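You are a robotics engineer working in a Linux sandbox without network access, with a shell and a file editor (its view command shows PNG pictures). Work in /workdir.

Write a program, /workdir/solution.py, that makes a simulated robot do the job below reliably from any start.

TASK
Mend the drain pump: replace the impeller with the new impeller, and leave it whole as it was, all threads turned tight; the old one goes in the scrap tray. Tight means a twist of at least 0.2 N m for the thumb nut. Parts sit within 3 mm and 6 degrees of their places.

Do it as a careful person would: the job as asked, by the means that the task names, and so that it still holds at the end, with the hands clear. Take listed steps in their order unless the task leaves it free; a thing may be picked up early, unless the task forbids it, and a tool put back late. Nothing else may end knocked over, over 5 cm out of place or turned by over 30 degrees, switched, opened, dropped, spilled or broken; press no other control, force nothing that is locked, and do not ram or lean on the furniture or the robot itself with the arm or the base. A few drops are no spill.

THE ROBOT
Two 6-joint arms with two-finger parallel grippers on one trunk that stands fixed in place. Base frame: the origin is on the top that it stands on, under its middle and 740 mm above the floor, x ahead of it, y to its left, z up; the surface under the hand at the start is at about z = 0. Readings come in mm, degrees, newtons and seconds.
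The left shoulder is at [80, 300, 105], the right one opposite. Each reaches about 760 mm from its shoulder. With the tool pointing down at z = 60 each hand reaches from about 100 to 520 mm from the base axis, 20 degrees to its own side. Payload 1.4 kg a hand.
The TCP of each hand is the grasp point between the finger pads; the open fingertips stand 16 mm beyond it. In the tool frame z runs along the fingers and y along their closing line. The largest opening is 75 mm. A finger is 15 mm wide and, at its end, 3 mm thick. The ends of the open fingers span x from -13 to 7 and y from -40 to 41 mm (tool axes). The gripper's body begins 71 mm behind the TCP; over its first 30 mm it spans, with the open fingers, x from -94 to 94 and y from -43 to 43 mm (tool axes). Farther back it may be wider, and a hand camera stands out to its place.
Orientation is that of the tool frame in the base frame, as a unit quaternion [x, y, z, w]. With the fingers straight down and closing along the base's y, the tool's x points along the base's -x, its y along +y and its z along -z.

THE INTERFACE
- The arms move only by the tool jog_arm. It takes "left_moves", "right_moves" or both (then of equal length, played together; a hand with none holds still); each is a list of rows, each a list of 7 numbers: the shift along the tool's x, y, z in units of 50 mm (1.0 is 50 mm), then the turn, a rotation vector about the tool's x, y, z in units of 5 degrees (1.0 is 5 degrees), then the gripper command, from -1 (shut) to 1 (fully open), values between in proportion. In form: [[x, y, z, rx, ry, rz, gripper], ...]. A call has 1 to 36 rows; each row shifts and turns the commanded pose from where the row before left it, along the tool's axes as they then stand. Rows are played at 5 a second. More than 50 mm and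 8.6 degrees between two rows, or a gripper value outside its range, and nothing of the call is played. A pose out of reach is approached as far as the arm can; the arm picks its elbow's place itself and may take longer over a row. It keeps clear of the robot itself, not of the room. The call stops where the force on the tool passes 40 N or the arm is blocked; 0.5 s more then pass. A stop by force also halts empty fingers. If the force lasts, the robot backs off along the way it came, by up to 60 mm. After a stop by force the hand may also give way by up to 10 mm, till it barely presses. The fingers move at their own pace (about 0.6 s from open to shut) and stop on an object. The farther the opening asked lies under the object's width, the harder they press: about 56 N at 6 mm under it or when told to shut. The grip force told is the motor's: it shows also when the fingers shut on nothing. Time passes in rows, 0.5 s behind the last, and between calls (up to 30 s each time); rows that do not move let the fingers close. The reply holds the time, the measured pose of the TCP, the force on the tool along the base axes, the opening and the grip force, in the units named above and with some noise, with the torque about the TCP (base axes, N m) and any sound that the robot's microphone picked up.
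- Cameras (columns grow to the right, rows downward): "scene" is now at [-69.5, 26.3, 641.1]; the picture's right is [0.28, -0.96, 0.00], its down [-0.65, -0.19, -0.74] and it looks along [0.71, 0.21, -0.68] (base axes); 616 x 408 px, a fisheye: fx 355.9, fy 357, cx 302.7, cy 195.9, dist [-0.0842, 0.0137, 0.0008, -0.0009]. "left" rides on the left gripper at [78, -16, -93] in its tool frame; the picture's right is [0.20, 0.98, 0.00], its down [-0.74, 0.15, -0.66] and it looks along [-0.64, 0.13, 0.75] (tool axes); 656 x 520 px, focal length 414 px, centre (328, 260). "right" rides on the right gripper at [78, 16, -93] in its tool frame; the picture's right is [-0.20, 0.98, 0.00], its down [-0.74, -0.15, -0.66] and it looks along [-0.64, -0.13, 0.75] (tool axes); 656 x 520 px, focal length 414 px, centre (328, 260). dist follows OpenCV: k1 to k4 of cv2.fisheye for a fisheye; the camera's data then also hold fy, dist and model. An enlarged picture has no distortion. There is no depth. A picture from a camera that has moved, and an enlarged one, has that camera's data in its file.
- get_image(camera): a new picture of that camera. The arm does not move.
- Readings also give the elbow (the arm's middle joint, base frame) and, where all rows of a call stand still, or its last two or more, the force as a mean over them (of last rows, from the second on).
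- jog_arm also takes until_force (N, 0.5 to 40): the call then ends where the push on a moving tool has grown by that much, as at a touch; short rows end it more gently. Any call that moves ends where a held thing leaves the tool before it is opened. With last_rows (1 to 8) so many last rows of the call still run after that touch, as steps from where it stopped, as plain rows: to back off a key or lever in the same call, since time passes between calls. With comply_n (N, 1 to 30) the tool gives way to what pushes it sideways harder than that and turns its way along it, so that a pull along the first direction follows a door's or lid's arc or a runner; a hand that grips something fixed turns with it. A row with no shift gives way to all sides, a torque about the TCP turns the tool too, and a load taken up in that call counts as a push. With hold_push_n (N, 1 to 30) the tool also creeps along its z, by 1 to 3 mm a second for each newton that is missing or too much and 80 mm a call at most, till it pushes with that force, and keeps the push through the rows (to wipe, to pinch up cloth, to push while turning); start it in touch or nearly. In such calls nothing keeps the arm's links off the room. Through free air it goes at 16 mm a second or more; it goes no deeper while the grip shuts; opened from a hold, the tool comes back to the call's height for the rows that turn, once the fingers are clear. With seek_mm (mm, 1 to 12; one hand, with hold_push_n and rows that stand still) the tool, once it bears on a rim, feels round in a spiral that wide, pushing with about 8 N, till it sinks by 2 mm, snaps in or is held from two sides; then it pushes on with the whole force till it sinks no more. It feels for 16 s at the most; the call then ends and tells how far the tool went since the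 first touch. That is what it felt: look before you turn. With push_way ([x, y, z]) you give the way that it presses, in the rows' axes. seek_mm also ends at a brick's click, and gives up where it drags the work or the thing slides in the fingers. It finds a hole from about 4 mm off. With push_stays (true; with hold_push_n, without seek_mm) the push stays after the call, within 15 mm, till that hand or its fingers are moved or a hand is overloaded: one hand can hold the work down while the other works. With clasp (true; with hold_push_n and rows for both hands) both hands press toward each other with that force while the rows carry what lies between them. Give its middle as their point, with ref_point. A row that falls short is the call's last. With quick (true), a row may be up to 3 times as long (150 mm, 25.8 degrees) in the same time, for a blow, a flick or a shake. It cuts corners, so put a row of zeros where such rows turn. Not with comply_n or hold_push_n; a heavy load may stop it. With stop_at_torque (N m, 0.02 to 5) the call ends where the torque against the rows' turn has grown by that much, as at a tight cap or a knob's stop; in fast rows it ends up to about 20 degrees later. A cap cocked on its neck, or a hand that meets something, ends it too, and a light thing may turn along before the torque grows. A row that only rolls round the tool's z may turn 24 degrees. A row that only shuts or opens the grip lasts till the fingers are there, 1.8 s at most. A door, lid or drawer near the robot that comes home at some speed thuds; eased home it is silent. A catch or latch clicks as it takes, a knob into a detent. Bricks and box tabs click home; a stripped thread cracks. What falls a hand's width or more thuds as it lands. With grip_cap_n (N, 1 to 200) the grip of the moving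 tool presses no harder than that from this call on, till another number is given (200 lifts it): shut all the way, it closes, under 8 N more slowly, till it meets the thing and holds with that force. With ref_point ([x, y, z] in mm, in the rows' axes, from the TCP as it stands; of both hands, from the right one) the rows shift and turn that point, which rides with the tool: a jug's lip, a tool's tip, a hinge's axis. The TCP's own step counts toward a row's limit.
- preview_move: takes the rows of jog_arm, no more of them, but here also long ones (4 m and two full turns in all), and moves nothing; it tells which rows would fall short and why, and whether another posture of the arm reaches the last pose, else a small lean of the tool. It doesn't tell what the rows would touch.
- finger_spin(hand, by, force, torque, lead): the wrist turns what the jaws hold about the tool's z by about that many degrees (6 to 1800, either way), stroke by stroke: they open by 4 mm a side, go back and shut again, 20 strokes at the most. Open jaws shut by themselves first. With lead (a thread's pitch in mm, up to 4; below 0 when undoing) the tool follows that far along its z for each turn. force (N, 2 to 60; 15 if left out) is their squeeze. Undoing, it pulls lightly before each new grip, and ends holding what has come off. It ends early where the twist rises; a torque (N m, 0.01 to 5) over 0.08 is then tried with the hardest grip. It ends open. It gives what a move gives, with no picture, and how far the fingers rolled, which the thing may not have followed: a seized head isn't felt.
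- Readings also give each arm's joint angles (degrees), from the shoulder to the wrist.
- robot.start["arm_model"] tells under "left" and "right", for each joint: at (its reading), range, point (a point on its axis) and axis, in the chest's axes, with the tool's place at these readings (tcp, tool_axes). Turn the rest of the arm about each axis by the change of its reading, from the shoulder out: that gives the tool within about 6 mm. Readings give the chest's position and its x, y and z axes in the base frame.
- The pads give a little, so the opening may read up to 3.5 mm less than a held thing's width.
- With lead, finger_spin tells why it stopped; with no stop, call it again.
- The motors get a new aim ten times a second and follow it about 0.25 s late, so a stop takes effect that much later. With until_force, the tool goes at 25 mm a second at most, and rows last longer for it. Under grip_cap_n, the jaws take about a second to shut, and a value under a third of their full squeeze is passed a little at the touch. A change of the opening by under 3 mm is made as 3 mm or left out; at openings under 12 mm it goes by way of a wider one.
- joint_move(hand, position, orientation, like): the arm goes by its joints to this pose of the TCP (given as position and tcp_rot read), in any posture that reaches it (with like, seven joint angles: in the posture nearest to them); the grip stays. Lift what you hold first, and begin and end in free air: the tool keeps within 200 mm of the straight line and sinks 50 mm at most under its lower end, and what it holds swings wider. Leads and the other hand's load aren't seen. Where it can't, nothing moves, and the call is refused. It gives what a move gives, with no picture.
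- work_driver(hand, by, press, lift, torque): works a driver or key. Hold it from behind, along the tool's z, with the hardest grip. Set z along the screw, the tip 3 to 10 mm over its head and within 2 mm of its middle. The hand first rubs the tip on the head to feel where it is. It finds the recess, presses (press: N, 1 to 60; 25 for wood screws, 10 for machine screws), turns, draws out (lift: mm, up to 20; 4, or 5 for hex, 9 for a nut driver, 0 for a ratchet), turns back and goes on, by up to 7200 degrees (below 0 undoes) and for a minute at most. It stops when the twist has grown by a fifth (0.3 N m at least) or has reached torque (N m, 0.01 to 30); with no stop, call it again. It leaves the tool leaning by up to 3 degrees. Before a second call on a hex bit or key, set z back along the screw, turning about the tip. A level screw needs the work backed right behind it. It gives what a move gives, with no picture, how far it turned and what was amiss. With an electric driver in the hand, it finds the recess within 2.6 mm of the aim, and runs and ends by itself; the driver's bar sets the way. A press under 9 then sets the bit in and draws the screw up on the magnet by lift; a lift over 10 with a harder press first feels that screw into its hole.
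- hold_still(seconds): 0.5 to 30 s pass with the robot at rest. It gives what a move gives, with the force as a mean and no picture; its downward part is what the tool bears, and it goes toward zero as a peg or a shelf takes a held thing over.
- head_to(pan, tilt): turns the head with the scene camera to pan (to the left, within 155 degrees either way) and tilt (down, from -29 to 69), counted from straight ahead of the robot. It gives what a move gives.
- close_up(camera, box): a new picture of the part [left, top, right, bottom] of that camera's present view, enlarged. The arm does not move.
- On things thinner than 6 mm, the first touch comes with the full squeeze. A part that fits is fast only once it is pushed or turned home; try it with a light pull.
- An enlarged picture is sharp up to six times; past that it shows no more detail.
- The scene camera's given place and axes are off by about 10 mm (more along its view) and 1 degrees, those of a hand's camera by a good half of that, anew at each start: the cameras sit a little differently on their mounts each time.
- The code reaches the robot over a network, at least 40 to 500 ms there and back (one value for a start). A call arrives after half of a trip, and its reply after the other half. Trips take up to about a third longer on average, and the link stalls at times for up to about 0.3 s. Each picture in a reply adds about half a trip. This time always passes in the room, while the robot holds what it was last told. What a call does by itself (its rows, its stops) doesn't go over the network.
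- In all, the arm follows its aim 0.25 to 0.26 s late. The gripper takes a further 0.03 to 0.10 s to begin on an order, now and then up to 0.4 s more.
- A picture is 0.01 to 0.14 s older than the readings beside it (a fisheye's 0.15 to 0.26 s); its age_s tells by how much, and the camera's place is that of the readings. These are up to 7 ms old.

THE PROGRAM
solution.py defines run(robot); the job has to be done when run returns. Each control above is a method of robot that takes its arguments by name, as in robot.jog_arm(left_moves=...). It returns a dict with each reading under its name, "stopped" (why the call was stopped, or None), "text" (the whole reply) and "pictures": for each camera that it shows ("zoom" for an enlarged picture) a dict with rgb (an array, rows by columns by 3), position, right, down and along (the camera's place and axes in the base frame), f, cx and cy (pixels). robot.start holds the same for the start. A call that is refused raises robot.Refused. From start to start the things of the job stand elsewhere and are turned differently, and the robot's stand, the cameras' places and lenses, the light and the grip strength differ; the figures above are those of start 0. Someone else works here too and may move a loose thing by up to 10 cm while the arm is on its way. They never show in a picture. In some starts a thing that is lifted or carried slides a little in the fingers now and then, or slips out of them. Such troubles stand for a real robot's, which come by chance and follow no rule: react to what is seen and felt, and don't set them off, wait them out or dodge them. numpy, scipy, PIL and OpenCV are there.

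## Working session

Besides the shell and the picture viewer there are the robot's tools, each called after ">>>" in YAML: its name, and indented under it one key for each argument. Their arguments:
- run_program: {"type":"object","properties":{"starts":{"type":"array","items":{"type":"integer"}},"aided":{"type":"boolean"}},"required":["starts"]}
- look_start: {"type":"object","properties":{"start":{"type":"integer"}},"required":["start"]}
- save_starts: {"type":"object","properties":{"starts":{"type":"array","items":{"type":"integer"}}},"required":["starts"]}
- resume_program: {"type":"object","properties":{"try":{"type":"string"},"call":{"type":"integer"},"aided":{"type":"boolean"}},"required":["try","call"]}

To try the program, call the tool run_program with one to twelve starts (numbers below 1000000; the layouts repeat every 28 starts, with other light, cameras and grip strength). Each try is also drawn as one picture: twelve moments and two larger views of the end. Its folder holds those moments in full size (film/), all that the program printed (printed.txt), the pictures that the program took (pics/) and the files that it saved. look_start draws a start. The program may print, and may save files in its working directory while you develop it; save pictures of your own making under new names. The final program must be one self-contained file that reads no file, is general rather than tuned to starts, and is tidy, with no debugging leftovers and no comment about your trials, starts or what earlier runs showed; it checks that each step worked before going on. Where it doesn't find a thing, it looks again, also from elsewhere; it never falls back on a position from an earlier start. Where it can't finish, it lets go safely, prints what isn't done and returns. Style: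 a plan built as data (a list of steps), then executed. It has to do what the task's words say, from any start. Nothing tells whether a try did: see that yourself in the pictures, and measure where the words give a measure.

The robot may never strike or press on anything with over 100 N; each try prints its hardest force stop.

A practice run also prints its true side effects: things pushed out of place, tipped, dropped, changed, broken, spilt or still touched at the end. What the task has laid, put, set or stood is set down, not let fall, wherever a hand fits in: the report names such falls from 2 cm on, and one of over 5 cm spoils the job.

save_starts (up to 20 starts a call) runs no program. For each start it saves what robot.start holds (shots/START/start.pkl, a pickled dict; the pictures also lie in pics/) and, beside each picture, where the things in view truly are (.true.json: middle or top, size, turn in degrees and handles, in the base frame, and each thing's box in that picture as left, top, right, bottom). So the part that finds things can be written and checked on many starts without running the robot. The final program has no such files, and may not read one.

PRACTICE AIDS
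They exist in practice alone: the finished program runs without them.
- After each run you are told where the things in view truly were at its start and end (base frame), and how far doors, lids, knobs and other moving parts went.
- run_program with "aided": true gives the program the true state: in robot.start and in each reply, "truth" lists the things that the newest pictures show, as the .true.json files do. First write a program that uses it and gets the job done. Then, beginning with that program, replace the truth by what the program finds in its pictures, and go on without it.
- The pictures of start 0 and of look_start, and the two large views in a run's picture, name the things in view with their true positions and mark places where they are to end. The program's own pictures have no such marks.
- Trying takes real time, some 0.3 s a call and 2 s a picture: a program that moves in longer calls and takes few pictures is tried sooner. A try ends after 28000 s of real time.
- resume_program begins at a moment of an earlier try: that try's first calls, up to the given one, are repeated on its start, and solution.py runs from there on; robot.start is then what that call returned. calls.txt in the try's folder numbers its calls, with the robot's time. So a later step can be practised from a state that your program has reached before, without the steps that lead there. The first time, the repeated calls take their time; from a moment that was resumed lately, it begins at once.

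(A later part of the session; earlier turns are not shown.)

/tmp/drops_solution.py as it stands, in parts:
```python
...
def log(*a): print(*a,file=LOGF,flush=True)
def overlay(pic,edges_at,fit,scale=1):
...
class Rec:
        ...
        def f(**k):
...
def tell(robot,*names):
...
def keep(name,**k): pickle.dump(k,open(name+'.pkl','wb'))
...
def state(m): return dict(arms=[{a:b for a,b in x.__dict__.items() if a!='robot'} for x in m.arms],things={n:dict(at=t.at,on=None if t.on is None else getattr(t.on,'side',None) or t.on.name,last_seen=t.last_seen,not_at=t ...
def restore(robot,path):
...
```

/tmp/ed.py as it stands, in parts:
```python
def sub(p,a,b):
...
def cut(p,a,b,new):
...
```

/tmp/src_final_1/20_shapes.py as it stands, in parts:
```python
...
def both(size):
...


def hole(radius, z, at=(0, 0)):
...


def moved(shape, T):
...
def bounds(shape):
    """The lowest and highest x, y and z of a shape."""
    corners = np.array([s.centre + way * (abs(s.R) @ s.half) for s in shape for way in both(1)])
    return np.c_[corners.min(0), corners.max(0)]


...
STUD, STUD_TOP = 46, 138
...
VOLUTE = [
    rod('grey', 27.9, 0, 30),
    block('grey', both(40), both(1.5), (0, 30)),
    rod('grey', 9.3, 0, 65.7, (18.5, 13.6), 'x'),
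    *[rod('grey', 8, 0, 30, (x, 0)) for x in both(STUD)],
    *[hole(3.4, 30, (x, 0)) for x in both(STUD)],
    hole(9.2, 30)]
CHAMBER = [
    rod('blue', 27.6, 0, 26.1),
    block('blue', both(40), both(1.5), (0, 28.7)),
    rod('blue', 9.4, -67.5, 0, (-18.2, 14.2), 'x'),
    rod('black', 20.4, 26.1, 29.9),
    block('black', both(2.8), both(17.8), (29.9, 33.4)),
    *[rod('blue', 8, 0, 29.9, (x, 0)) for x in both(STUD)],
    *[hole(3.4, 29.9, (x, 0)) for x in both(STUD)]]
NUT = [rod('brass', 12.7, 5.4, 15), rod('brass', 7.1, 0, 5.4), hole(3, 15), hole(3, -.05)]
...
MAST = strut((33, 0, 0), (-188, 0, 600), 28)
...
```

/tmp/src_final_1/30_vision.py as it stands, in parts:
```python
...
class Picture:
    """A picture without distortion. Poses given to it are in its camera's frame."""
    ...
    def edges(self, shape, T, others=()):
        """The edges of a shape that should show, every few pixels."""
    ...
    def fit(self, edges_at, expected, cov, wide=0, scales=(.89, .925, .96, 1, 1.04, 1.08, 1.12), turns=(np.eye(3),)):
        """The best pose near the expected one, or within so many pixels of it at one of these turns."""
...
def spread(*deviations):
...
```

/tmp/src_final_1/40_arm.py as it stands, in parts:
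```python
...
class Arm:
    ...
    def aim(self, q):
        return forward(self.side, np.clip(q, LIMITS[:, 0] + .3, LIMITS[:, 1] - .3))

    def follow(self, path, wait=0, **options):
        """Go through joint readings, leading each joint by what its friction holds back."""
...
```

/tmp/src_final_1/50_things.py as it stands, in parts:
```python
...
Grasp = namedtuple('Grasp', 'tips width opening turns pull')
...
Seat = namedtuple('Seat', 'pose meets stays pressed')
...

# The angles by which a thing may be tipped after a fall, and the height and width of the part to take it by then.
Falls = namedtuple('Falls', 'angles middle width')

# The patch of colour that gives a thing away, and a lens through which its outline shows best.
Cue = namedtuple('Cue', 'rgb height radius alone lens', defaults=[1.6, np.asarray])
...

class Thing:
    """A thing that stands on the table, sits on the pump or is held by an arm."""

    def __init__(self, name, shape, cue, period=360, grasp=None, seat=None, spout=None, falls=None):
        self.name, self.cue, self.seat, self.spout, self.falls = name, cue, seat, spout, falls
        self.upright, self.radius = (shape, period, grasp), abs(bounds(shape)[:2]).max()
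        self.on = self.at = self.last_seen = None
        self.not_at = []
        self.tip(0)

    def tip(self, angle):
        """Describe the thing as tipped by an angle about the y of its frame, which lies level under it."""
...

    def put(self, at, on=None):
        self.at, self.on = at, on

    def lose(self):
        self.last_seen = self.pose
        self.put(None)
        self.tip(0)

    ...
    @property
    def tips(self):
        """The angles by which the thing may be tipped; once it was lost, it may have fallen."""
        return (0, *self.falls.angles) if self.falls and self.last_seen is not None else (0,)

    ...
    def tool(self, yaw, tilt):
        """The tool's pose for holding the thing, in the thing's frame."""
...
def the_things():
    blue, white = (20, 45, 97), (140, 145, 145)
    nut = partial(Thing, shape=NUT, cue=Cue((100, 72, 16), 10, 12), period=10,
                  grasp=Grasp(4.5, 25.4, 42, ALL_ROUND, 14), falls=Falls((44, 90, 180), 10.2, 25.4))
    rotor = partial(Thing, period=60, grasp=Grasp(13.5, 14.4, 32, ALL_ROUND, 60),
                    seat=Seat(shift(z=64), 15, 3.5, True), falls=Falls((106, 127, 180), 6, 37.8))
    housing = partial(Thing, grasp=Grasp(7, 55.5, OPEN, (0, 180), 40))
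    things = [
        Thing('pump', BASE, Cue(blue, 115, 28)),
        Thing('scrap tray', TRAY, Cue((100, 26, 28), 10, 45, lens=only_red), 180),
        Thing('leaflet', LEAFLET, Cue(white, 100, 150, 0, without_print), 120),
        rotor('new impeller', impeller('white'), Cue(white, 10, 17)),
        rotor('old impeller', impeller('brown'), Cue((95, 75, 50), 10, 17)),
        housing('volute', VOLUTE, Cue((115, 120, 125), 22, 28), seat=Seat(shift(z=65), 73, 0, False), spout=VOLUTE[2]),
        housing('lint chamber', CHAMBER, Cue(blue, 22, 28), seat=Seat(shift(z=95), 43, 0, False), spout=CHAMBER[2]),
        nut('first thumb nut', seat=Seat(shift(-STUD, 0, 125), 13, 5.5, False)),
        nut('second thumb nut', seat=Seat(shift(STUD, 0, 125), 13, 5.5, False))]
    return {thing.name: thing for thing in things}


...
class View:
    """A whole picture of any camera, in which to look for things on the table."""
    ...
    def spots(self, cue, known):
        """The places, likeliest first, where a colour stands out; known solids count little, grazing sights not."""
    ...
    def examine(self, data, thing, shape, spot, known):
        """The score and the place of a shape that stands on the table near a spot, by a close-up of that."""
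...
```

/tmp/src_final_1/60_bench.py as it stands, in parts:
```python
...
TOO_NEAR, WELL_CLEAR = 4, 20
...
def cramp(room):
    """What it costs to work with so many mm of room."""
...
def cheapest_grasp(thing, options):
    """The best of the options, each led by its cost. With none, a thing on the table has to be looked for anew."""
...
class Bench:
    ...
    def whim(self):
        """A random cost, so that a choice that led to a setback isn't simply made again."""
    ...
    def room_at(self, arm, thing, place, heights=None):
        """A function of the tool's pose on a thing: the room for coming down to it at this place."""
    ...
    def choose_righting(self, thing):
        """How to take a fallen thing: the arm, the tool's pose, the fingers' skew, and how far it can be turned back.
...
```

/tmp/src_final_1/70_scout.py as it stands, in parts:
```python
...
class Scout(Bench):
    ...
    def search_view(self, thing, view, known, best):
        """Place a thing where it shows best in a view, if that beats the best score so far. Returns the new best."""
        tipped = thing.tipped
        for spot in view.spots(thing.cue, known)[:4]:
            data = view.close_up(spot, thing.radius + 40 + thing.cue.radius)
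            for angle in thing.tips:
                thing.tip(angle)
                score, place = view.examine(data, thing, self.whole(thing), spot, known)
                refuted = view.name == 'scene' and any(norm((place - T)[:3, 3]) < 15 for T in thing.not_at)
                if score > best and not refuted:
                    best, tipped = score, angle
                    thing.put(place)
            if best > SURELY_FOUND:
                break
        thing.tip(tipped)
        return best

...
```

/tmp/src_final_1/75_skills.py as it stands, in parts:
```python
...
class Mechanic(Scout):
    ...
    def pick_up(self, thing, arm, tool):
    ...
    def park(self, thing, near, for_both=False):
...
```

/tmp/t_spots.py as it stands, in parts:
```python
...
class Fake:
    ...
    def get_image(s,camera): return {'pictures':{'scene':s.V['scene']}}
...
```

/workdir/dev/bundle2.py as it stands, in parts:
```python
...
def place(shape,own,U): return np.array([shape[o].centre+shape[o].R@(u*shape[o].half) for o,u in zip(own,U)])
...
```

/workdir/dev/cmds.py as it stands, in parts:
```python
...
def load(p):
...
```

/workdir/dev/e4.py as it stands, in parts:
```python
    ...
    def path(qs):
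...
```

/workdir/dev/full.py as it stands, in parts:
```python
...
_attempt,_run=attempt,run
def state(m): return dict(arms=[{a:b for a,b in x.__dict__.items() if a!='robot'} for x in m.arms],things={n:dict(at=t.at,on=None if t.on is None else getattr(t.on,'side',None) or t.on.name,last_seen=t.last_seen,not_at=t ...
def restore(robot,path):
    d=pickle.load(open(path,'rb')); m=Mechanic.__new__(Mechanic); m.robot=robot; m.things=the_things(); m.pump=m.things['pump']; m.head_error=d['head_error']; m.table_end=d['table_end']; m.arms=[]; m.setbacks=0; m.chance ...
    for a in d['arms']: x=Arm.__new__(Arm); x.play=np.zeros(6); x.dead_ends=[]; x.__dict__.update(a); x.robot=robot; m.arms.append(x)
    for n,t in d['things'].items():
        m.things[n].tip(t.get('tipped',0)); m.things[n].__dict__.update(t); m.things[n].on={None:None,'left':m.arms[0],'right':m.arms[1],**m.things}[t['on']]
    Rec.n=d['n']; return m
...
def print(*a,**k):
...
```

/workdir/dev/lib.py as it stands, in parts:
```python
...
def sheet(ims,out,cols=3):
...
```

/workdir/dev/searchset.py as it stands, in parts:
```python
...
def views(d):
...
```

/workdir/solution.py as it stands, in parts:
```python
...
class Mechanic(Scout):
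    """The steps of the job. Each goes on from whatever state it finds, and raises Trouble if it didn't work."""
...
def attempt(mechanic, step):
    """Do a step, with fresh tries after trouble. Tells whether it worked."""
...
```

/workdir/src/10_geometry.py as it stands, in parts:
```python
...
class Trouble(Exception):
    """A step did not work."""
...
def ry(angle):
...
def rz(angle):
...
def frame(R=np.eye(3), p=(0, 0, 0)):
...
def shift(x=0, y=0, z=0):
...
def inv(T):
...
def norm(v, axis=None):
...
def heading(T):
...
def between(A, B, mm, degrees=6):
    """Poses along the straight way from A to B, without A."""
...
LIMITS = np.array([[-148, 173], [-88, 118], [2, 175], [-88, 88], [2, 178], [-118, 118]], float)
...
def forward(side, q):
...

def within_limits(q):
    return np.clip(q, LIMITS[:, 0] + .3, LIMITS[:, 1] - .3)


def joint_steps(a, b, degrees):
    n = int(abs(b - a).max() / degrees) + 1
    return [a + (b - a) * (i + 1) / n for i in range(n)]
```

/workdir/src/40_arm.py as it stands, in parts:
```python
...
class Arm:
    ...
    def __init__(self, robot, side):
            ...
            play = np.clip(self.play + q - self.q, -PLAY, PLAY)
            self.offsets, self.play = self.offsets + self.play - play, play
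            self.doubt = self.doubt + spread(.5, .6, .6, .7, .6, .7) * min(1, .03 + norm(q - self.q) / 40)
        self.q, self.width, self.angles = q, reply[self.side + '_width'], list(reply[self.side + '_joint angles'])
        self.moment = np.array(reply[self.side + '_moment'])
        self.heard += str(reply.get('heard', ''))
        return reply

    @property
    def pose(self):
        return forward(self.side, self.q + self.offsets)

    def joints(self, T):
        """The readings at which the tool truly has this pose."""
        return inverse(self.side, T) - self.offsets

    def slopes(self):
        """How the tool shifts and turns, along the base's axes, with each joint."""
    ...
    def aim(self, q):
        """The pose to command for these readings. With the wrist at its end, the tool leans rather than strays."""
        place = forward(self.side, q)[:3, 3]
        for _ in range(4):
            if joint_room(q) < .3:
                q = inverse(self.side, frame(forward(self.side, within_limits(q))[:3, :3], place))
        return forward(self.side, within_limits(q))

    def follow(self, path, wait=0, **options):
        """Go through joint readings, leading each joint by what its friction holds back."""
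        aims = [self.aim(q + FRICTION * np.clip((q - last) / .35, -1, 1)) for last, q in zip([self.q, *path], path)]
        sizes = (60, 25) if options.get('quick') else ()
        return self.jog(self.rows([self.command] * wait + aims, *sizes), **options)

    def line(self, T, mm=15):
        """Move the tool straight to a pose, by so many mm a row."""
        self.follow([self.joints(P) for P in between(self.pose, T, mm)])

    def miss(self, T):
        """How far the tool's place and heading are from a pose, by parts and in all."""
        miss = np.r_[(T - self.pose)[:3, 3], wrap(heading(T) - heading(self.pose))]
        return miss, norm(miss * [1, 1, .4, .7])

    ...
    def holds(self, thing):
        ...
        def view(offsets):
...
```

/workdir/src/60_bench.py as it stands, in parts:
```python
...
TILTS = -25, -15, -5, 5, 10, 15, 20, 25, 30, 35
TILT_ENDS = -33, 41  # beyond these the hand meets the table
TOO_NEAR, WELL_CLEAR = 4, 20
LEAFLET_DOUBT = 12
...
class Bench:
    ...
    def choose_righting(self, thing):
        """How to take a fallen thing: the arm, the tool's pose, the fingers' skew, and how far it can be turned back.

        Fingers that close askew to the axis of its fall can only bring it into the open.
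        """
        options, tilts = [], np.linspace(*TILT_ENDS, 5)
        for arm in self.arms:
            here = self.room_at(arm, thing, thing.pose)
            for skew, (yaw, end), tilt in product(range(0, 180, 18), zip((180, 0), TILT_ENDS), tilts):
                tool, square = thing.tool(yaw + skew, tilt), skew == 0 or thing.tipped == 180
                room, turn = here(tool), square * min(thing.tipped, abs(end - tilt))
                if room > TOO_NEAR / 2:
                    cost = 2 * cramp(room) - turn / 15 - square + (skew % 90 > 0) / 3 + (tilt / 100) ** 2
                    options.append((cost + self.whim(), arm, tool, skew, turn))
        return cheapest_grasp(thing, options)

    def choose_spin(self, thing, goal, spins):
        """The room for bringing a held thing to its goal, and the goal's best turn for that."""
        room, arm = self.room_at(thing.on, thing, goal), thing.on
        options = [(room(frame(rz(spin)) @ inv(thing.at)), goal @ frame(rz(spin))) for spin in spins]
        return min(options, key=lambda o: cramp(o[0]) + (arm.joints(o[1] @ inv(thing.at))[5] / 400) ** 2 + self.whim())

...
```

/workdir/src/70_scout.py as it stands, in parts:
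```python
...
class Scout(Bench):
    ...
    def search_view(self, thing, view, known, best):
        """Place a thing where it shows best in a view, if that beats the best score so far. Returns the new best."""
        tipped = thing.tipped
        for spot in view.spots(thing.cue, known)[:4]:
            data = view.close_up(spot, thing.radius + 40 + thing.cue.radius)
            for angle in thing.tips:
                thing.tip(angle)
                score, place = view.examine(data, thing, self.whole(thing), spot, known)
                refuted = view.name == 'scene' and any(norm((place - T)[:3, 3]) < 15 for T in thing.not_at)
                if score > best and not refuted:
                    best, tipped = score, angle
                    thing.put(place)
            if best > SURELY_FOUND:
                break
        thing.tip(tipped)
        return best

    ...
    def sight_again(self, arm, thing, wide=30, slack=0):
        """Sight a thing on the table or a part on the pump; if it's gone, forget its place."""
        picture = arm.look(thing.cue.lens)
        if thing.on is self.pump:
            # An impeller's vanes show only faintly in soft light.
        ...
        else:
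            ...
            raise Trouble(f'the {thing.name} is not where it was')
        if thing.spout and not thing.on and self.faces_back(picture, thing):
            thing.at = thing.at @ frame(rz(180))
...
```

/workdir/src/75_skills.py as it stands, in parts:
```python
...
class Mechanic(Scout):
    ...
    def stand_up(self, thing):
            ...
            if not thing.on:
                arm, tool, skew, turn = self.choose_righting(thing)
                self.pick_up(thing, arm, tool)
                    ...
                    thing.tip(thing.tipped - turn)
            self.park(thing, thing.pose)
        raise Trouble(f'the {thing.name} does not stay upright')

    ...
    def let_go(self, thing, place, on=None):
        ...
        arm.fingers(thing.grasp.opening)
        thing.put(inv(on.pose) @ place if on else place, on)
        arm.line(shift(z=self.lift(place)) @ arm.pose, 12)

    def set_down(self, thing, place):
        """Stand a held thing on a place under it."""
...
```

```bash
cd /workdir && cat > /tmp/e2.py <<'EOF'
from ed import *
cut('40_arm.py','''        """The pose to command for these readings.''','''    def follow(''','''        return forward(self.side, np.clip(q, LIMITS[:, 0] + .3, LIMITS[:, 1] - .3))

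''')
cut('10_geometry.py','def within_limits','def joint_steps(','')
cut('40_arm.py','''        """Move the tool straight to a pose, by so many mm a row."""''','''    def miss(''','''        """Move the tool straight to a pose, by so many mm a row. It leans where the wrist would come to its end."""
        q = self.joints(T)
        if q[3] > LIMITS[3, 1] - 2:
            q[3] = LIMITS[3, 1] - 2
            T = frame(forward(self.side, q + self.offsets)[:3, :3], T[:3, 3])
        self.follow([self.joints(P) for P in between(self.pose, T, mm)])

''')

# shapes
sub('20_shapes.py','''    corners = np.array([s.centre + way * (abs(s.R) @ s.half) for s in shape for way in both(1)])
''','''    def reach(s):
        x, y, z = abs(s.R.T) * s.half[:, None]
        return z + (np.hypot(x, y) if s.round else x + y)
    corners = np.array([s.centre + way * reach(s) for s in shape for way in both(1)])
''')
sub('20_shapes.py','''    *[hole(3.4, 30, (x, 0)) for x in both(STUD)],
    hole(9.2, 30)]''','''    *[hole(3.4, z, (x, 0)) for x in both(STUD) for z in (-.05, 30)],
    hole(9.2, 30),
    hole(24, -.05)]''')
sub('20_shapes.py','''    *[hole(3.4, 29.9, (x, 0)) for x in both(STUD)]]''','''    *[hole(3.4, z, (x, 0)) for x in both(STUD) for z in (-.05, 29.9)]]''')

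# things
cut('50_things.py','# The angles by which a thing may be tipped','# The patch of colour','''# One way to lie after a fall: rolled about the thing's axis and then tipped about y, both round its middle.
# It is taken with the fingertips so deep under that middle, where it has this width, by one of these holds.
Lie = namedtuple('Lie', 'tip roll middle depth width holds')

# The tool's heading and tilt on a fallen thing, what that adds to its roll, and how far the hand can turn it back.
Hold = namedtuple('Hold', 'yaw tilt roll turn')
TILT_ENDS = -33, 41  # beyond these the hand meets the table

''')
sub('50_things.py','''class Thing:
''','''def tilting(tip, skews, ends=TILT_ENDS):
    """Holds for tilting a thing back. Fingers askew to the axis of its fall can only bring it into the open."""
    return [Hold(yaw + skew, tilt, skew * (tip == 180), min(tip, abs(end - tilt)) * (skew == 0 or tip == 180))
            for skew, (yaw, end), tilt in product(skews, zip((180, 0), ends), np.linspace(*TILT_ENDS, 5))]


def round_lies(middle, width, *tips):
    return [Lie(tip, 0, middle, 8, width, tilting(tip, range(0, 180, 18))) for tip in tips]


def housing_lies(spout):
    """From upside down it's tilted onto a lug, to lie on its side; from there, by its faces, till it stands."""
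    by_faces = [Hold(yaw, tilt, 0, 50) for yaw in both(90) for tilt in (-15, 0, 15, 30)]
    return [Lie(180, spout + 180, 15, 8, 55.5, tilting(180, (-20, 0), (-50, 58))),
            *[Lie(90, spout + roll, 15, -10, 30.5, by_faces) for roll in (-90, 64)]]


class Thing:
''')
cut('50_things.py','''    def __init__(self, name, shape, cue''','''    def put(self''','''    def __init__(self, name, shape, cue, period=360, grasp=None, seat=None, spout=None, falls=()):
        self.name, self.cue, self.seat, self.spout, self.falls = name, cue, seat, spout, falls
        self.upright, self.radius = (shape, period, grasp), abs(bounds(shape)[:2]).max()
        self.on = self.at = self.last_seen = None
        self.not_at = []
        self.lay(None)

    def lay(self, lie):
        """Describe the thing as it lies, or with None as upright. Its frame is level and under it."""
        (shape, self.period, self.grasp), body = self.upright, np.eye(4)
        self.lie, self.tipped = lie, lie and lie.tip
        if self.tipped:
            body = frame(ry(lie.tip) @ rz(lie.roll)) @ shift(z=-lie.middle)
            height = -bounds(moved(shape, body))[2, 0]
            body = shift(z=height) @ body
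            self.period, self.grasp = 360, Grasp(max(height - lie.depth, 1.5), lie.width, lie.width + 17, (), 14)
        if self.on:
            self.at = self.at @ self.body @ inv(body)
        self.body, self.shape = body, moved(shape, body)
        self.box = bounds(self.shape)

''')
sub('50_things.py','''        self.put(None)
        self.tip(0)''','''        self.put(None)
        self.lay(None)''')
cut('50_things.py','''    def tips(self):''','''    @property
    def pose''','''    def lies(self):
        """The ways in which the thing may lie; once it was lost, it may have fallen."""
        return [None] if self.last_seen is None else [None, *self.falls]

''')
sub('50_things.py','falls=Falls((44, 90, 180), 10.2, 25.4))','falls=round_lies(10.2, 25.4, 44, 90, 180))')
sub('50_things.py','falls=Falls((106, 127, 180), 6, 37.8))','falls=round_lies(6, 37.8, 106, 127, 180))')
cut('50_things.py',"        housing('volute'","        nut('first",'''        housing('volute', VOLUTE, Cue((115, 120, 125), 22, 28), seat=Seat(shift(z=65), 73, 0, False),
                spout=VOLUTE[2], falls=housing_lies(0)),
        housing('lint chamber', CHAMBER, Cue(blue, 22, 28), seat=Seat(shift(z=95), 43, 0, False),
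                spout=CHAMBER[2], falls=housing_lies(180)),
''')

# bench
sub('60_bench.py','TILT_ENDS = -33, 41  # beyond these the hand meets the table\n','')
cut('60_bench.py','''        """How to take a fallen thing''','''    def choose_spin''','''        """The arm and the hold by which a fallen thing is best turned back."""
        options = []
        for arm in self.arms:
            here = self.room_at(arm, thing, thing.pose)
            for hold in thing.lie.holds:
                room = here(thing.tool(hold.yaw, hold.tilt))
                if room > TOO_NEAR / 2:
                    cost = 2 * cramp(room) - hold.turn / 15 - (hold.turn > 0) + (hold.yaw % 90 > 0) / 3
                    options.append((cost + (hold.tilt / 100) ** 2 + self.whim(), arm, hold))
        return cheapest_grasp(thing, options)

''')

# scout
sub('70_scout.py','        tipped = thing.tipped\n','        best_lie = thing.lie\n')
sub('70_scout.py','''            for angle in thing.tips:
                thing.tip(angle)
''','''            for lie in thing.lies:
                thing.lay(lie)
''')
sub('70_scout.py','best, tipped = score, angle','best, best_lie = score, lie')
sub('70_scout.py','        thing.tip(tipped)\n','        thing.lay(best_lie)\n')
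sub('70_scout.py','if thing.spout and not thing.on and self.faces_back','if thing.spout and not thing.on and not thing.tipped and self.faces_back')

# skills
cut('75_skills.py','''                arm, tool, skew, turn = self.choose_righting''','''            self.park(thing, thing.pose)
        raise Trouble(f'the {thing.name} does not stay''','''                arm, hold = self.choose_righting(thing)
                self.pick_up(thing, arm, thing.tool(hold.yaw, hold.tilt))
                thing.lay(thing.lie._replace(tip=thing.lie.tip - hold.turn, roll=thing.lie.roll + hold.roll))
''')
sub('75_skills.py','''        thing.put(inv(on.pose) @ place if on else place, on)
''','''        thing.put(inv(on.pose) @ place if on else place, on)
        if thing.tipped:
            arm.line(arm.pose @ shift(z=-30), 5)
''')
EOF
PYTHONPATH=dev python /tmp/e2.py && python - <<'EOF'
import re
for p in ('/workdir/dev/full.py','/workdir/dev/offline.py'):
    s=open(p).read()
    s=s.replace("not_at=t.not_at,tipped=t.tipped)","not_at=t.not_at,lie=t.lie and tuple(t.lie[:2]))")
    s=s.replace("m.things[n].tip(t.get('tipped',0)); m.things[n].__dict__.update(t);","x=m.things[n]; l=t.pop('lie',None); t.pop('tipped',None); l and x.lay(min(x.falls,key=lambda f:abs(f.tip-l[0]))._replace(tip=l[0],roll=l[1])); x.__dict__.update(t);")
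    open(p,'w').write(s)
EOF
./mk.sh && python - <<'EOF'
import sys; sys.path.insert(0,'/workdir/dev'); from lib import *
d=pickle.load(open('/workdir/runs/045_start20/views.pkl','rb'))
print(type(d), d.keys() if isinstance(d,dict) else [type(x) for x in d])
def show(x,ind=0):
    if isinstance(x,dict):
        for k,v in x.items(): print(' '*ind,k,type(v).__name__,getattr(v,'shape',''))
x=d if not isinstance(d,dict) else list(d.values())[0]
for v in x[:2]:
    print(type(v)); show(v,2) if isinstance(v,dict) else [print('  ',type(u),getattr(u,'shape',''),(list(u)[:12] if isinstance(u,dict) else u if isinstance(u,str) else '')) for u in v]
print(len(x))
EOF
```

```text
<class 'dict'> dict_keys(['views'])
<class 'dict'>
   name str 
   truth dict 
   data dict 
   camera ndarray (4, 4)
   zoom dict 
   side str 
<class 'dict'>
   name str 
   truth dict 
   data dict 
   camera ndarray (4, 4)
   zoom dict 
   side str 
6
```

```bash
cd /workdir && cat > dev/t_lies.py <<'EOF'
import sys; sys.path.insert(0,'/workdir/dev'); from lib import *
V=pickle.load(open('/workdir/runs/045_start20/views.pkl','rb'))['views']
things=the_things(); ims=[]
for v in V:
    t=things[v['name']]; view=View.__new__(View); view.data=v['data']; view.camera=v['camera']; view.size=np.array(v['data']['rgb'].shape[1::-1])
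    c=np.array(v['truth']['centre'],float); spots=view.spots(t.cue,[]); spot=min(spots[:6],key=lambda s:norm(s[:2]-c[:2]))
    print(v['name'],v['truth']['centre'],v['truth']['tilt'],'spot',spot,'rank',[i for i,s in enumerate(spots) if (s==spot).all()],'zoom',v['zoom']['rgb'].shape)
    for lie in [None,*t.falls]:
        t.lay(lie); t0=time.time(); score,place=view.examine(v['zoom'],t,t.shape,spot,[MAST])
        print('    ',lie and lie[:2],round(score,2),place[:2,3],round(heading(place)),f'{time.time()-t0:.1f}s')
        p=Picture(v['zoom']); T=inv(view.camera)@place
        f=p.fit(lambda T:p.edges(t.shape,T),T,spread(5,5,20,1.5,1.5,3)); im=overlay(p,lambda T:p.edges(t.shape,T),f.pose); im=cv2.resize(im,(380,380),interpolation=cv2.INTER_AREA); cv2.putText(im,f'{lie and lie[:2]} {score:.2f} {f.score:.2f}',(5,20),0,.6,(255,255,0),2); ims.append(im)
sheet(ims[:12],'/tmp/lies_a.png',4); sheet(ims[12:],'/tmp/lies_b.png',4)
EOF
python dev/t_lies.py
```

```text
volute [237.0, -315.0, 25.0] 90 spot [ 254.8 -292.    22. ] rank [5] zoom (520, 656, 3)
     None 0.33 [ 240.35 -339.67] 44 1.1s
     (180, 180) 0.4 [ 310.35 -373.02] -82 1.1s
     (90, -90) 0.53 [ 236.11 -337.52] -47 1.2s
     (90, 64) 0.9 [ 235.32 -335.49] -46 1.1s
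volute [237.0, -315.0, 25.0] 90 spot [ 254.8 -292.    22. ] rank [5] zoom (520, 656, 3)
     None 0.36 [ 241.39 -338.79] 49 1.1s
     (180, 180) 0.32 [ 257.41 -288.  ] -58 1.1s
     (90, -90) 0.55 [ 234.17 -335.33] -46 1.1s
     (90, 64) 0.85 [ 234.49 -336.  ] -46 1.1s
lint chamber [291.0, 33.0, 17.0] 176 spot [299.6  38.4  22. ] rank [0] zoom (520, 656, 3)
     None 0.51 [292.01  27.65] 61 1.1s
     (180, 360) 0.75 [284.63  27.93] 64 1.1s
     (90, 90) 0.35 [303.18  23.82] -18 1.2s
     (90, 244) 0.33 [277.23  29.85] -10 1.2s
lint chamber [291.0, 33.0, 17.0] 176 spot [310.8  49.6  22. ] rank [0] zoom (520, 656, 3)
     None 0.42 [297.7   37.81] -116 1.2s
     (180, 360) 0.71 [293.95  35.63] 63 1.2s
     (90, 90) 0.34 [297.11  52.43] 139 1.1s
     (90, 244) 0.38 [382.51  75.05] 42 1.1s
lint chamber [291.0, 33.0, 17.0] 176 spot [260.4  38.4  22. ] rank [0] zoom (520, 656, 3)
     None 0.45 [273.57  32.33] 63 1.1s
     (180, 360) 0.72 [272.37  36.35] 63 1.1s
     (90, 90) 0.37 [ 254.22 -114.78] 8 1.0s
     (90, 244) 0.39 [272.05  50.25] -51 1.2s
lint chamber [291.0, 33.0, 17.0] 176 spot [288.4  44.   22. ] rank [0] zoom (520, 656, 3)
     None 0.46 [309.92  47.06] -119 1.2s
     (180, 360) 0.67 [299.92  42.5 ] 63 1.2s
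     (90, 90) 0.35 [360.82 158.94] 116 1.1s
     (90, 244) 0.34 [403.24  97.53] 68 1.1s
```

View /tmp/lies_a.png

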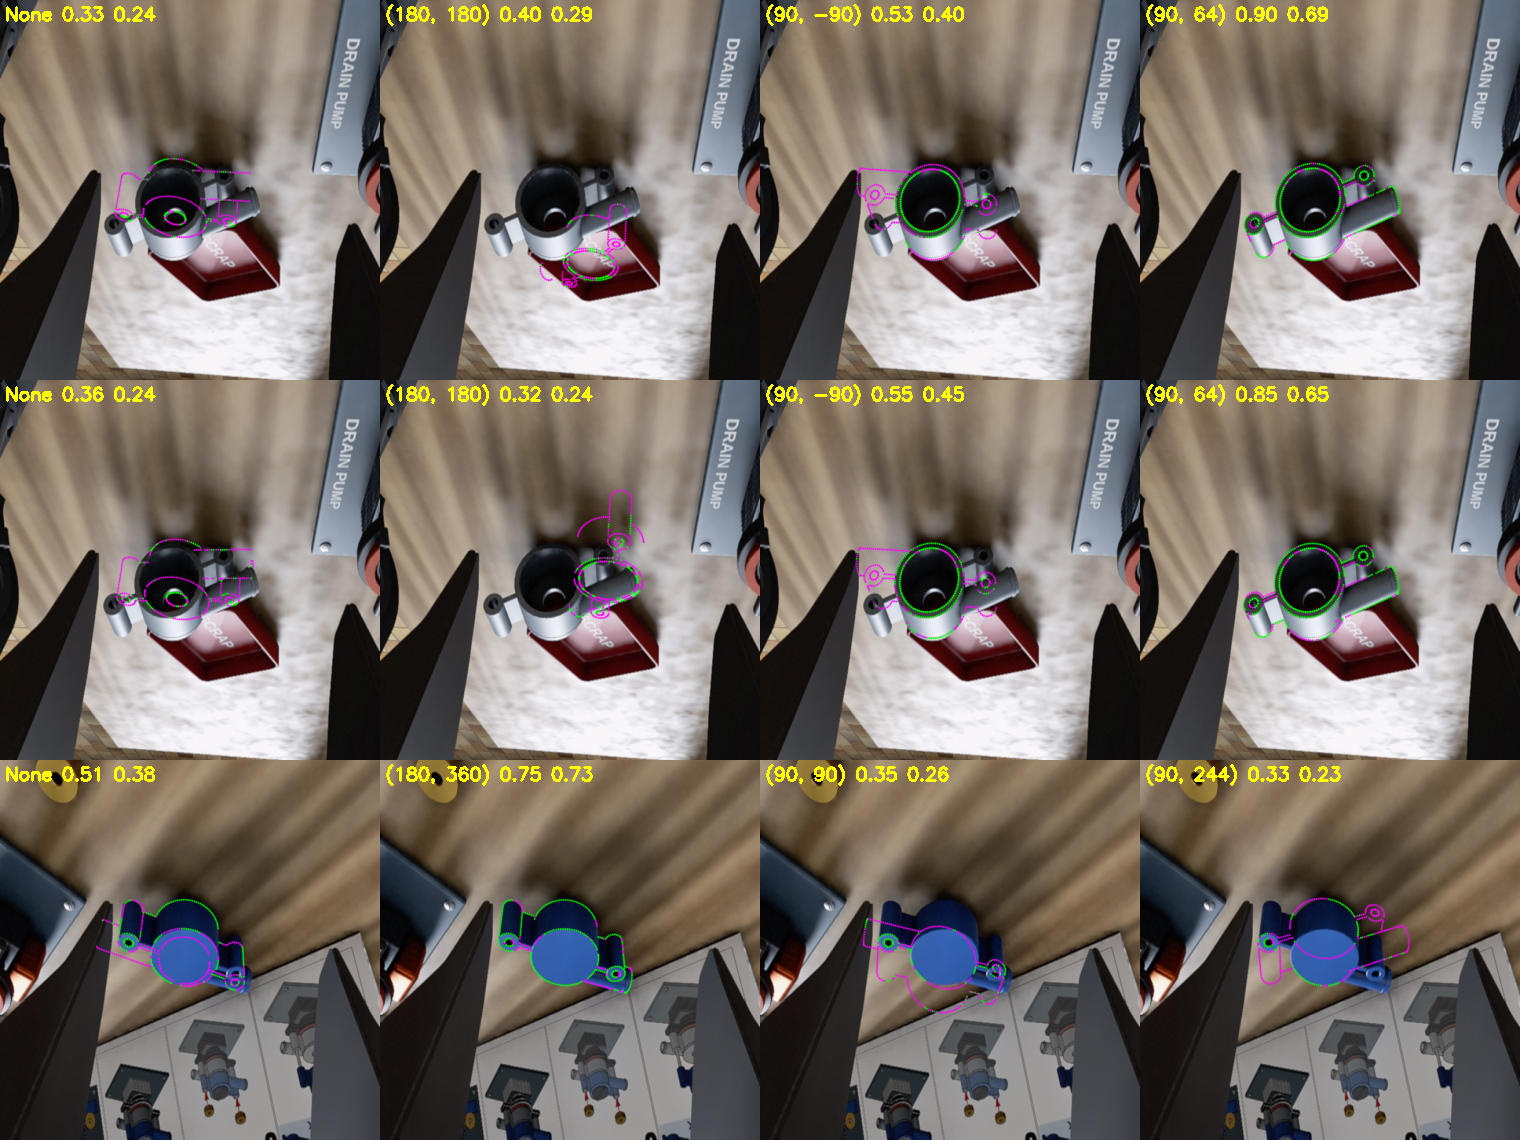

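```bash
cd /workdir && ls runs/045_start20/pics | head -30; cat runs/045_start20/printed.txt | head; python - <<'EOF'
import pickle
V=pickle.load(open('/workdir/runs/045_start20/views.pkl','rb'))['views']
for v in V: print(v['truth'])
import numpy as np
from PIL import Image
Image.fromarray(np.hstack([V[0]['data']['rgb'],V[1]['data']['rgb']])).save('/tmp/v0.png')
EOF
```

```text
439_scene.json
439_scene.png
441_scene.json
441_scene.png
443_left.json
443_left.png
444_zoom.json
444_zoom.png
446_left.json
446_left.png
447_zoom.json
447_zoom.png
449_left.json
449_left.png
450_zoom.json
450_zoom.png
453_right.json
453_right.png
454_zoom.json
454_zoom.png
457_left.json
457_left.png
458_zoom.json
458_zoom.png
462_right.json
462_right.png
463_zoom.json
463_zoom.png
{'name': 'pump volute', 'centre': [237.0, -315.0, 25.0], 'size': [120.0, 56.0, 30.0], 'yaw': 45.0, 'tilt': 90, 'foot_top_z': [-26.0, 77.0]}
{'name': 'pump volute', 'centre': [237.0, -315.0, 25.0], 'size': [120.0, 56.0, 30.0], 'yaw': 45.0, 'tilt': 90, 'foot_top_z': [-26.0, 77.0]}
{'name': 'lint chamber', 'centre': [291.0, 33.0, 17.0], 'size': [122.0, 56.0, 34.0], 'yaw': -115.0, 'tilt': 176, 'foot_top_z': [-5.0, 38.0]}
{'name': 'lint chamber', 'centre': [291.0, 33.0, 17.0], 'size': [122.0, 56.0, 34.0], 'yaw': -115.0, 'tilt': 176, 'foot_top_z': [-5.0, 38.0]}
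{'name': 'lint chamber', 'centre': [291.0, 33.0, 17.0], 'size': [122.0, 56.0, 34.0], 'yaw': -115.0, 'tilt': 176, 'foot_top_z': [-5.0, 38.0]}
{'name': 'lint chamber', 'centre': [291.0, 33.0, 17.0], 'size': [122.0, 56.0, 34.0], 'yaw': -115.0, 'tilt': 176, 'foot_top_z': [-5.0, 38.0]}
```

```bash
cd /workdir && cat > /tmp/e3.py <<'EOF'
from ed import *
sub('70_scout.py','view.spots(thing.cue, known)[:4]','view.spots(thing.cue, known)[:4 if thing.last_seen is None else 6]')
EOF
PYTHONPATH=dev python /tmp/e3.py; cat > dev/right.py <<'EOF'

_sd=Mechanic.set_down
def sd(m,t,place):
    try: _sd(m,t,place)
    finally:
        x=m.robot.get_image(camera=m.arms[0].side); x=m.robot.get_image(camera=m.arms[1].side)
        m.robot.get_image(camera='scene'); tell(m.robot,'volute','chamber')
Mechanic.set_down=sd
def run(robot):
    r=Rec(robot); m=restore(r,STATE)
    for name in 'volute','lint chamber':
        ok=attempt(m,(Mechanic.stand_up,name)); print(name,ok,Rec.n)
    keep('righted',**state(m)); log('END at call',Rec.n)
EOF
./mk.sh; cat dev/right.py >> solution.py; echo 'STATE="/workdir/runs/044_start20/end.pkl"' >> solution.py
```

```text
(no output)
```

>>> resume_program:
  try: "runs/044_start20"
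  call: 391
  aided: true

```text
start 20: the program ran to its end; ended at 1754 s after 167 calls; force stops 0; side effects: none; picture: runs/046_start20/film.png
truly, at the start (base frame, mm): pump volute middle [287.0, -146.0, 80.0], turned -45.0 degrees; lint chamber middle [278.0, -136.0, 112.0], turned -45.0 degrees; new impeller middle [414.0, -186.0, 12.0], turned -67.0 degrees; thumb nut middle [250.0, -109.0, 132.0], turned -45.0 degrees; thumb nut middle [315.0, -174.0, 132.0], turned -45.0 degrees; scrap top [323.0, -369.0, 4.0], turned -18.0 degrees; scrap tray middle [323.0, -369.0, 11.0], turned -18.0 degrees; pump leaflet middle [480.0, 36.0, 133.0], turned -62.0 degrees
truly, at the end (base frame, mm): seal ring middle [283.0, -141.0, 63.0], turned -45.0 degrees; pump volute middle [247.0, 70.0, 15.0], turned 82.0 degrees; lint chamber middle [291.0, 33.0, 17.0], turned -115.0 degrees; new impeller middle [414.0, -186.0, 12.0], turned -67.0 degrees; thumb nut middle [176.0, -42.0, 8.0], turned 30.0 degrees; thumb nut middle [124.0, -123.0, 8.0], turned 96.0 degrees; impeller middle [283.0, -141.0, 76.0], turned -45.0 degrees; scrap top [323.0, -369.0, 4.0], turned -18.0 degrees; pump leaflet middle [480.0, 36.0, 133.0], turned -62.0 degrees; scrap tray middle [323.0, -369.0, 11.0], turned -18.0 degrees
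stand up volute: the volute is not where it was
volute True 470
stand up lint chamber: no hand can get at the lint chamber
stand up lint chamber: no hand can get at the lint chamber
stand up lint chamber: no hand can get at the lint chamber
stand up lint chamber: no hand can get at the lint chamber
stand up lint chamber: no hand can get at the lint chamber
stand up lint chamber: no hand can get at the lint chamber
stand up lint chamber: no hand can get at the lint chamber
stand up lint chamber: no hand can get at the lint chamber
stand up lint chamber: no hand can get at the lint chamber
stand up lint chamber: no hand can get at the lint chamber
stand up lint chamber: no hand can get at the lint chamber
stand up lint chamber: no hand can get at the lint chamber
lint chamber False 558
```

```bash
cd /workdir && cp /tmp/final_1.py solution.py && grep -vE "^   fit|^#[0-9]+ (get_image|close_up|head_to)" runs/046_start20/log.txt | cut -c1-200 | head -150
```

```text
==== STEP 99 stand up volute at call 391 t736.5 wall 0
  > stand_up volute
  > search_view volute right  
  < search_view 0.6
#395 t764.5 jog_ar l n27 [133.9, -174.0, 136.8] F [-1.7, 11.7, -5.0] [-0.11, -0.04, 0.04] w 75.1 0.0 
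  > search_view volute left  
  < search_view 0.8912276441255992
  > choose_righting volute
  < choose_righting ['right', Hold(yaw=90, tilt=0, roll=0, turn=50)]
  > come_down right volute 
#402 t832.9 jog_ar l n27 [223.7, 394.6, 150.6] F [1.4, 0.7, 1.8] [0.0, -0.02, -0.02] w 75.1 0.0 
#403 t835.9 jog_ar r n11 [247.8, -341.2, 107.2] F [-2.8, -2.5, 1.0] [0.0, 0.07, -0.01] w 47.0 0.0 
#404 t836.8 joint_ r n0 [247.5, -341.6, 107.5] F [0.3, -1.5, -0.2] [-0.03, 0.03, 0.01] w 47.0 0.1 {'like': [-2.6, -14.5, 0.0, 120.9, 70.6, 89.8, -48.9]}
!! stand up volute: the volute is not where it was
  > recover
  > withdraw left
  > withdraw right
  > stand_up volute
  > search_view volute right  
  < search_view 0.6
#411 t890.5 jog_ar r n11 [147.3, -454.7, 141.1] F [4.0, -1.1, 2.5] [-0.07, 0.05, -0.13] w 75.1 0.0 
  > search_view volute right  
  < search_view 0.6
#419 t953.4 jog_ar r n21 [225.1, -394.1, 148.4] F [-3.5, 0.1, -3.7] [0.08, 0.02, 0.08] w 75.1 0.0 
#420 t961.4 jog_ar l n32 [145.2, -167.5, 140.7] F [-0.7, 8.5, -2.7] [0.01, -0.02, -0.07] w 75.1 0.1 
  > search_view volute left  
  < search_view 0.6
#428 t1042.4 jog_ar l n30 [222.6, 394.7, 150.1] F [5.6, 0.8, 3.0] [0.03, 0.04, 0.05] w 75.1 0.0 
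  > search_view volute scene  
  < search_view 0.9913143616925084
  > choose_righting volute
  < choose_righting ['right', Hold(yaw=90, tilt=15, roll=0, turn=50)]
  > come_down right volute 
#432 t1059.2 jog_ar r n11 [224.1, -318.5, 109.8] F [1.1, -0.4, -0.3] [-0.08, 0.0, -0.12] w 47.0 0.1 
#433 t1060.1 joint_ r n0 [224.1, -318.8, 109.8] F [0.0, -0.5, -0.5] [-0.01, 0.03, -0.07] w 47.0 0.1 {'like': [-7.2, -30.8, 0.0, 129.7, 67.9, 77.5, -51.7]}
#435 t1063.1 jog_ar r n2 [230.1, -325.3, 83.0] F [0.1, 1.4, 2.2] [-0.01, 0.09, -0.05] w 47.0 0.0 
#437 t1065.0 jog_ar r n3 [229.4, -326.0, 59.0] F [0.1, 3.1, 2.2] [0.0, 0.04, -0.02] w 47.0 0.1 
#439 t1068.5 jog_ar r n1 [229.1, -325.9, 58.6] F [-0.4, 0.3, 2.6] [0.03, 0.07, 0.03] w 29.4 53.1 
#440 t1069.5 jog_ar r n1 [226.9, -325.3, 66.6] F [-0.2, 0.5, -4.7] [-0.04, -0.09, 0.05] w 29.4 53.2 
  > lift_off right volute 
#441 t1071.4 jog_ar r n6 [225.6, -325.4, 111.3] F [-0.6, -0.2, -2.7] [-0.07, -0.06, 0.0] w 29.4 52.9 
  > choose_spin volute  
  < choose_spin [np.float64(-5.458084143968897), (array([ 210., -270.,    0.]), -60)]
  > choose_spin volute  
  < choose_spin [np.float64(23.811398474241667), (array([210.,  90.,   0.]), 0)]
  > choose_spin volute  
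  < choose_spin [np.float64(43.3611022642567), (array([230.,  70.,   0.]), 0)]
  > carry volute 
#443 t1079.8 jog_ar r n33 [200.3, 68.6, 107.5] F [1.2, -0.3, 0.9] [-0.12, 0.07, 0.08] w 29.4 52.7 
#444 t1080.8 joint_ r n0 [200.5, 68.5, 107.1] F [-0.3, 0.4, 0.0] [-0.01, 0.0, -0.03] w 29.4 53.3 {'like': [88.4, 14.1, 0.0, 107.2, 30.7, 135.3, -21.5]}
  > set_down volute 
#446 t1087.2 jog_ar r n1 [199.6, 68.0, 100.3] F [-0.8, 4.9, -0.1] [-0.08, -0.02, -0.09] w 29.4 52.8 
#447 t1088.2 jog_ar r n1 [199.5, 67.9, 96.3] F [0.0, 3.6, 1.5] [-0.11, 0.01, -0.02] w 29.4 52.8 
#448 t1089.1 jog_ar r n1 [198.5, 68.6, 94.4] F [0.5, 1.4, 1.0] [-0.05, 0.02, -0.05] w 29.4 53.2 
#449 t1090.1 jog_ar r n1 [200.2, 68.4, 81.7] F [0.3, -6.5, 0.4] [0.03, -0.08, -0.06] w 29.4 53.0 
#450 t1091.1 jog_ar r n1 [199.5, 68.8, 74.3] F [-1.0, 1.7, 2.0] [-0.11, -0.01, -0.01] w 29.4 53.1 
#451 t1092.0 jog_ar r n1 [199.6, 68.6, 63.2] F [-1.3, 0.3, 1.9] [-0.14, -0.03, -0.08] w 29.4 53.0 
#452 t1093.0 jog_ar r n1 [199.5, 70.3, 61.3] F [-0.6, -2.0, 1.2] [-0.11, -0.03, -0.02] w 29.4 52.4 
#453 t1093.9 jog_ar r n1 [199.0, 70.0, 57.5] F [0.1, -0.5, 1.8] [-0.06, 0.04, 0.04] w 29.4 53.3 
#454 t1094.8 jog_ar r n1 [199.5, 72.5, 56.4] F [1.0, -3.6, 3.5] [-0.01, 0.03, 0.09] w 29.4 53.2 
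#455 t1095.8 jog_ar r n1 [199.8, 73.3, 55.8] F [-0.1, -0.1, 4.4] [-0.03, 0.02, 0.07] w 29.4 53.5 
  > let_go volute 
#456 t1096.7 jog_ar r n1 [200.2, 73.1, 56.6] F [0.7, -2.0, 0.8] [0.0, -0.04, 0.03] w 29.4 52.9 
#457 t1098.2 jog_ar r n1 [200.1, 73.1, 56.5] F [-0.1, -1.0, 0.6] [-0.03, -0.02, -0.01] w 47.5 0.2 
#458 t1100.2 jog_ar r n6 [177.8, 62.2, 70.0] F [0.5, 0.0, -3.2] [0.04, 0.03, 0.07] w 47.5 0.0 
#459 t1101.9 jog_ar r n5 [178.6, 60.5, 122.9] F [1.4, -0.7, -2.0] [0.1, 0.01, 0.06] w 47.5 0.0 
   TRUTH [('pump volute', [247.0, 70.0, 15.0], 82.0, 0), ('lint chamber', [291.0, 33.0, 17.0], -115.0, 176)]
  > search_view volute right  
  < search_view 0.6880945096733408
#467 t1136.2 jog_ar r n25 [224.5, -396.0, 150.5] F [3.6, -0.5, 2.3] [-0.09, -0.03, 0.06] w 47.5 0.1 
#468 t1142.2 jog_ar l n26 [240.1, 217.4, 143.7] F [2.9, 0.8, 3.0] [0.0, 0.0, -0.01] w 75.1 0.0 
  > search_view volute left  
  < search_view 0.7936277433629122
   BELIEF [('pump', [276.0, -139.4, 0.0], -46), ('scrap tra', [311.5, -371.1, 0.0], 161), ('leaflet', [390.8, -0.6, 0.0], -64), ('new impel', [403.4, -184.0, 0.0], -98), ('old impel', [276.0, -139.4, 
   offsets [array([ 1.34, -1.33,  1.45,  0.63,  2.51,  0.56]), array([-1.23,  1.69, -0.65,  2.13,  0.65,  0.62])]
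   TRUTH [('seal ring', [283.0, -141.0, 63.0], -45.0, 0), ('pump volute', [247.0, 70.0, 15.0], 82.0, 0), ('lint chamber', [291.0, 33.0, 17.0], -115.0, 176), ('new impeller', [414.0, -186.0, 12.0], -67
!! volute True 470
==== STEP 99 stand up lint chamber at call 470 t1142.2 wall 612
  > stand_up lint chamber
  > search_view lint chamber left  
  < search_view 0.6692469888535919
#473 t1172.2 jog_ar l n26 [223.3, 394.5, 148.0] F [-1.3, -1.9, -0.8] [-0.09, -0.04, -0.08] w 75.1 0.0 
#474 t1177.8 jog_ar r n24 [212.4, -221.8, 173.6] F [3.7, -2.2, 3.9] [0.01, 0.01, -0.03] w 75.1 0.0 
  > search_view lint chamber right  
  < search_view 0.6692469888535919
#478 t1199.6 jog_ar r n24 [224.7, -395.4, 148.2] F [-2.7, 3.0, -3.1] [0.03, 0.05, 0.02] w 75.1 0.1 
#479 t1205.6 jog_ar l n26 [271.2, 180.8, 170.5] F [-2.4, 1.9, -2.5] [0.0, -0.05, 0.03] w 75.1 0.0 
  > search_view lint chamber left  
  < search_view 0.6692469888535919
  > choose_righting lint chamber
!! stand up lint chamber: no hand can get at the lint chamber
  > recover
  > withdraw left
  > withdraw right
  > stand_up lint chamber
  > search_view lint chamber left  
  < search_view 0.6756701377288804
#484 t1231.0 jog_ar l n1 [283.1, 180.1, 169.9] F [-2.6, -0.5, -1.0] [0.03, 0.03, 0.03] w 75.1 0.1 
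  > search_view lint chamber left  
  < search_view 0.6756701377288804
  > choose_righting lint chamber
!! stand up lint chamber: no hand can get at the lint chamber
  > recover
  > withdraw left
  > withdraw right
  > stand_up lint chamber
  > search_view lint chamber left  
  < search_view 0.6580806036050519
#489 t1258.8 jog_ar l n4 [228.3, 231.9, 141.5] F [3.0, -1.7, 2.5] [-0.01, 0.1, -0.06] w 75.1 0.0 
  > search_view lint chamber left  
  < search_view 0.6759991946785495
  > choose_righting lint chamber
!! stand up lint chamber: no hand can get at the lint chamber
  > recover
  > withdraw left
  > withdraw right
  > stand_up lint chamber
  > search_view lint chamber left  
  < search_view 0.6705235550031933
#496 t1313.1 jog_ar l n13 [172.2, 132.4, 171.1] F [-1.5, 2.8, -5.6] [-0.04, -0.07, -0.03] w 75.1 0.0 
  > search_view lint chamber left  
  < search_view 0.6811887334316924
  > choose_righting lint chamber
!! stand up lint chamber: no hand can get at the lint chamber
  > recover
  > withdraw left
  > withdraw right
  > stand_up lint chamber
  > search_view lint chamber left  
  < search_view 0.6859412570868748
#501 t1343.5 jog_ar l n9 [137.6, 60.8, 139.2] F [-0.4, 4.0, -2.6] [0.0, 0.11, -0.09] w 75.1 0.0 
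  > search_view lint chamber left  
  < search_view 0.6859412570868748
  > choose_righting lint chamber
!! stand up lint chamber: no hand can get at the lint chamber
  > recover
  > withdraw left
  > withdraw right
  > stand_up lint chamber
  > search_view lint chamber left  
  < search_view 0.6614378218816078
#506 t1375.5 jog_ar l n5 [97.4, 128.5, 172.3] F [1.5, -2.3, 1.3] [-0.09, 0.11, 0.0] w 75.1 0.1 
  > search_view lint chamber left  
  < search_view 0.6614378218816078
#509 t1395.5 jog_ar l n23 [224.4, 394.3, 148.5] F [1.8, -1.4, 0.0] [0.05, 0.08, 0.11] w 75.1 0.1 
#510 t1400.4 jog_ar r n20 [128.6, -108.7, 173.0] F [1.2, -1.8, -2.8] [0.11, -0.02, 0.09] w 75.1 0.1 
  > search_view lint chamber right  
  < search_view 0.6614378218816078
  > choose_righting lint chamber
!! stand up lint chamber: no hand can get at the lint chamber
```

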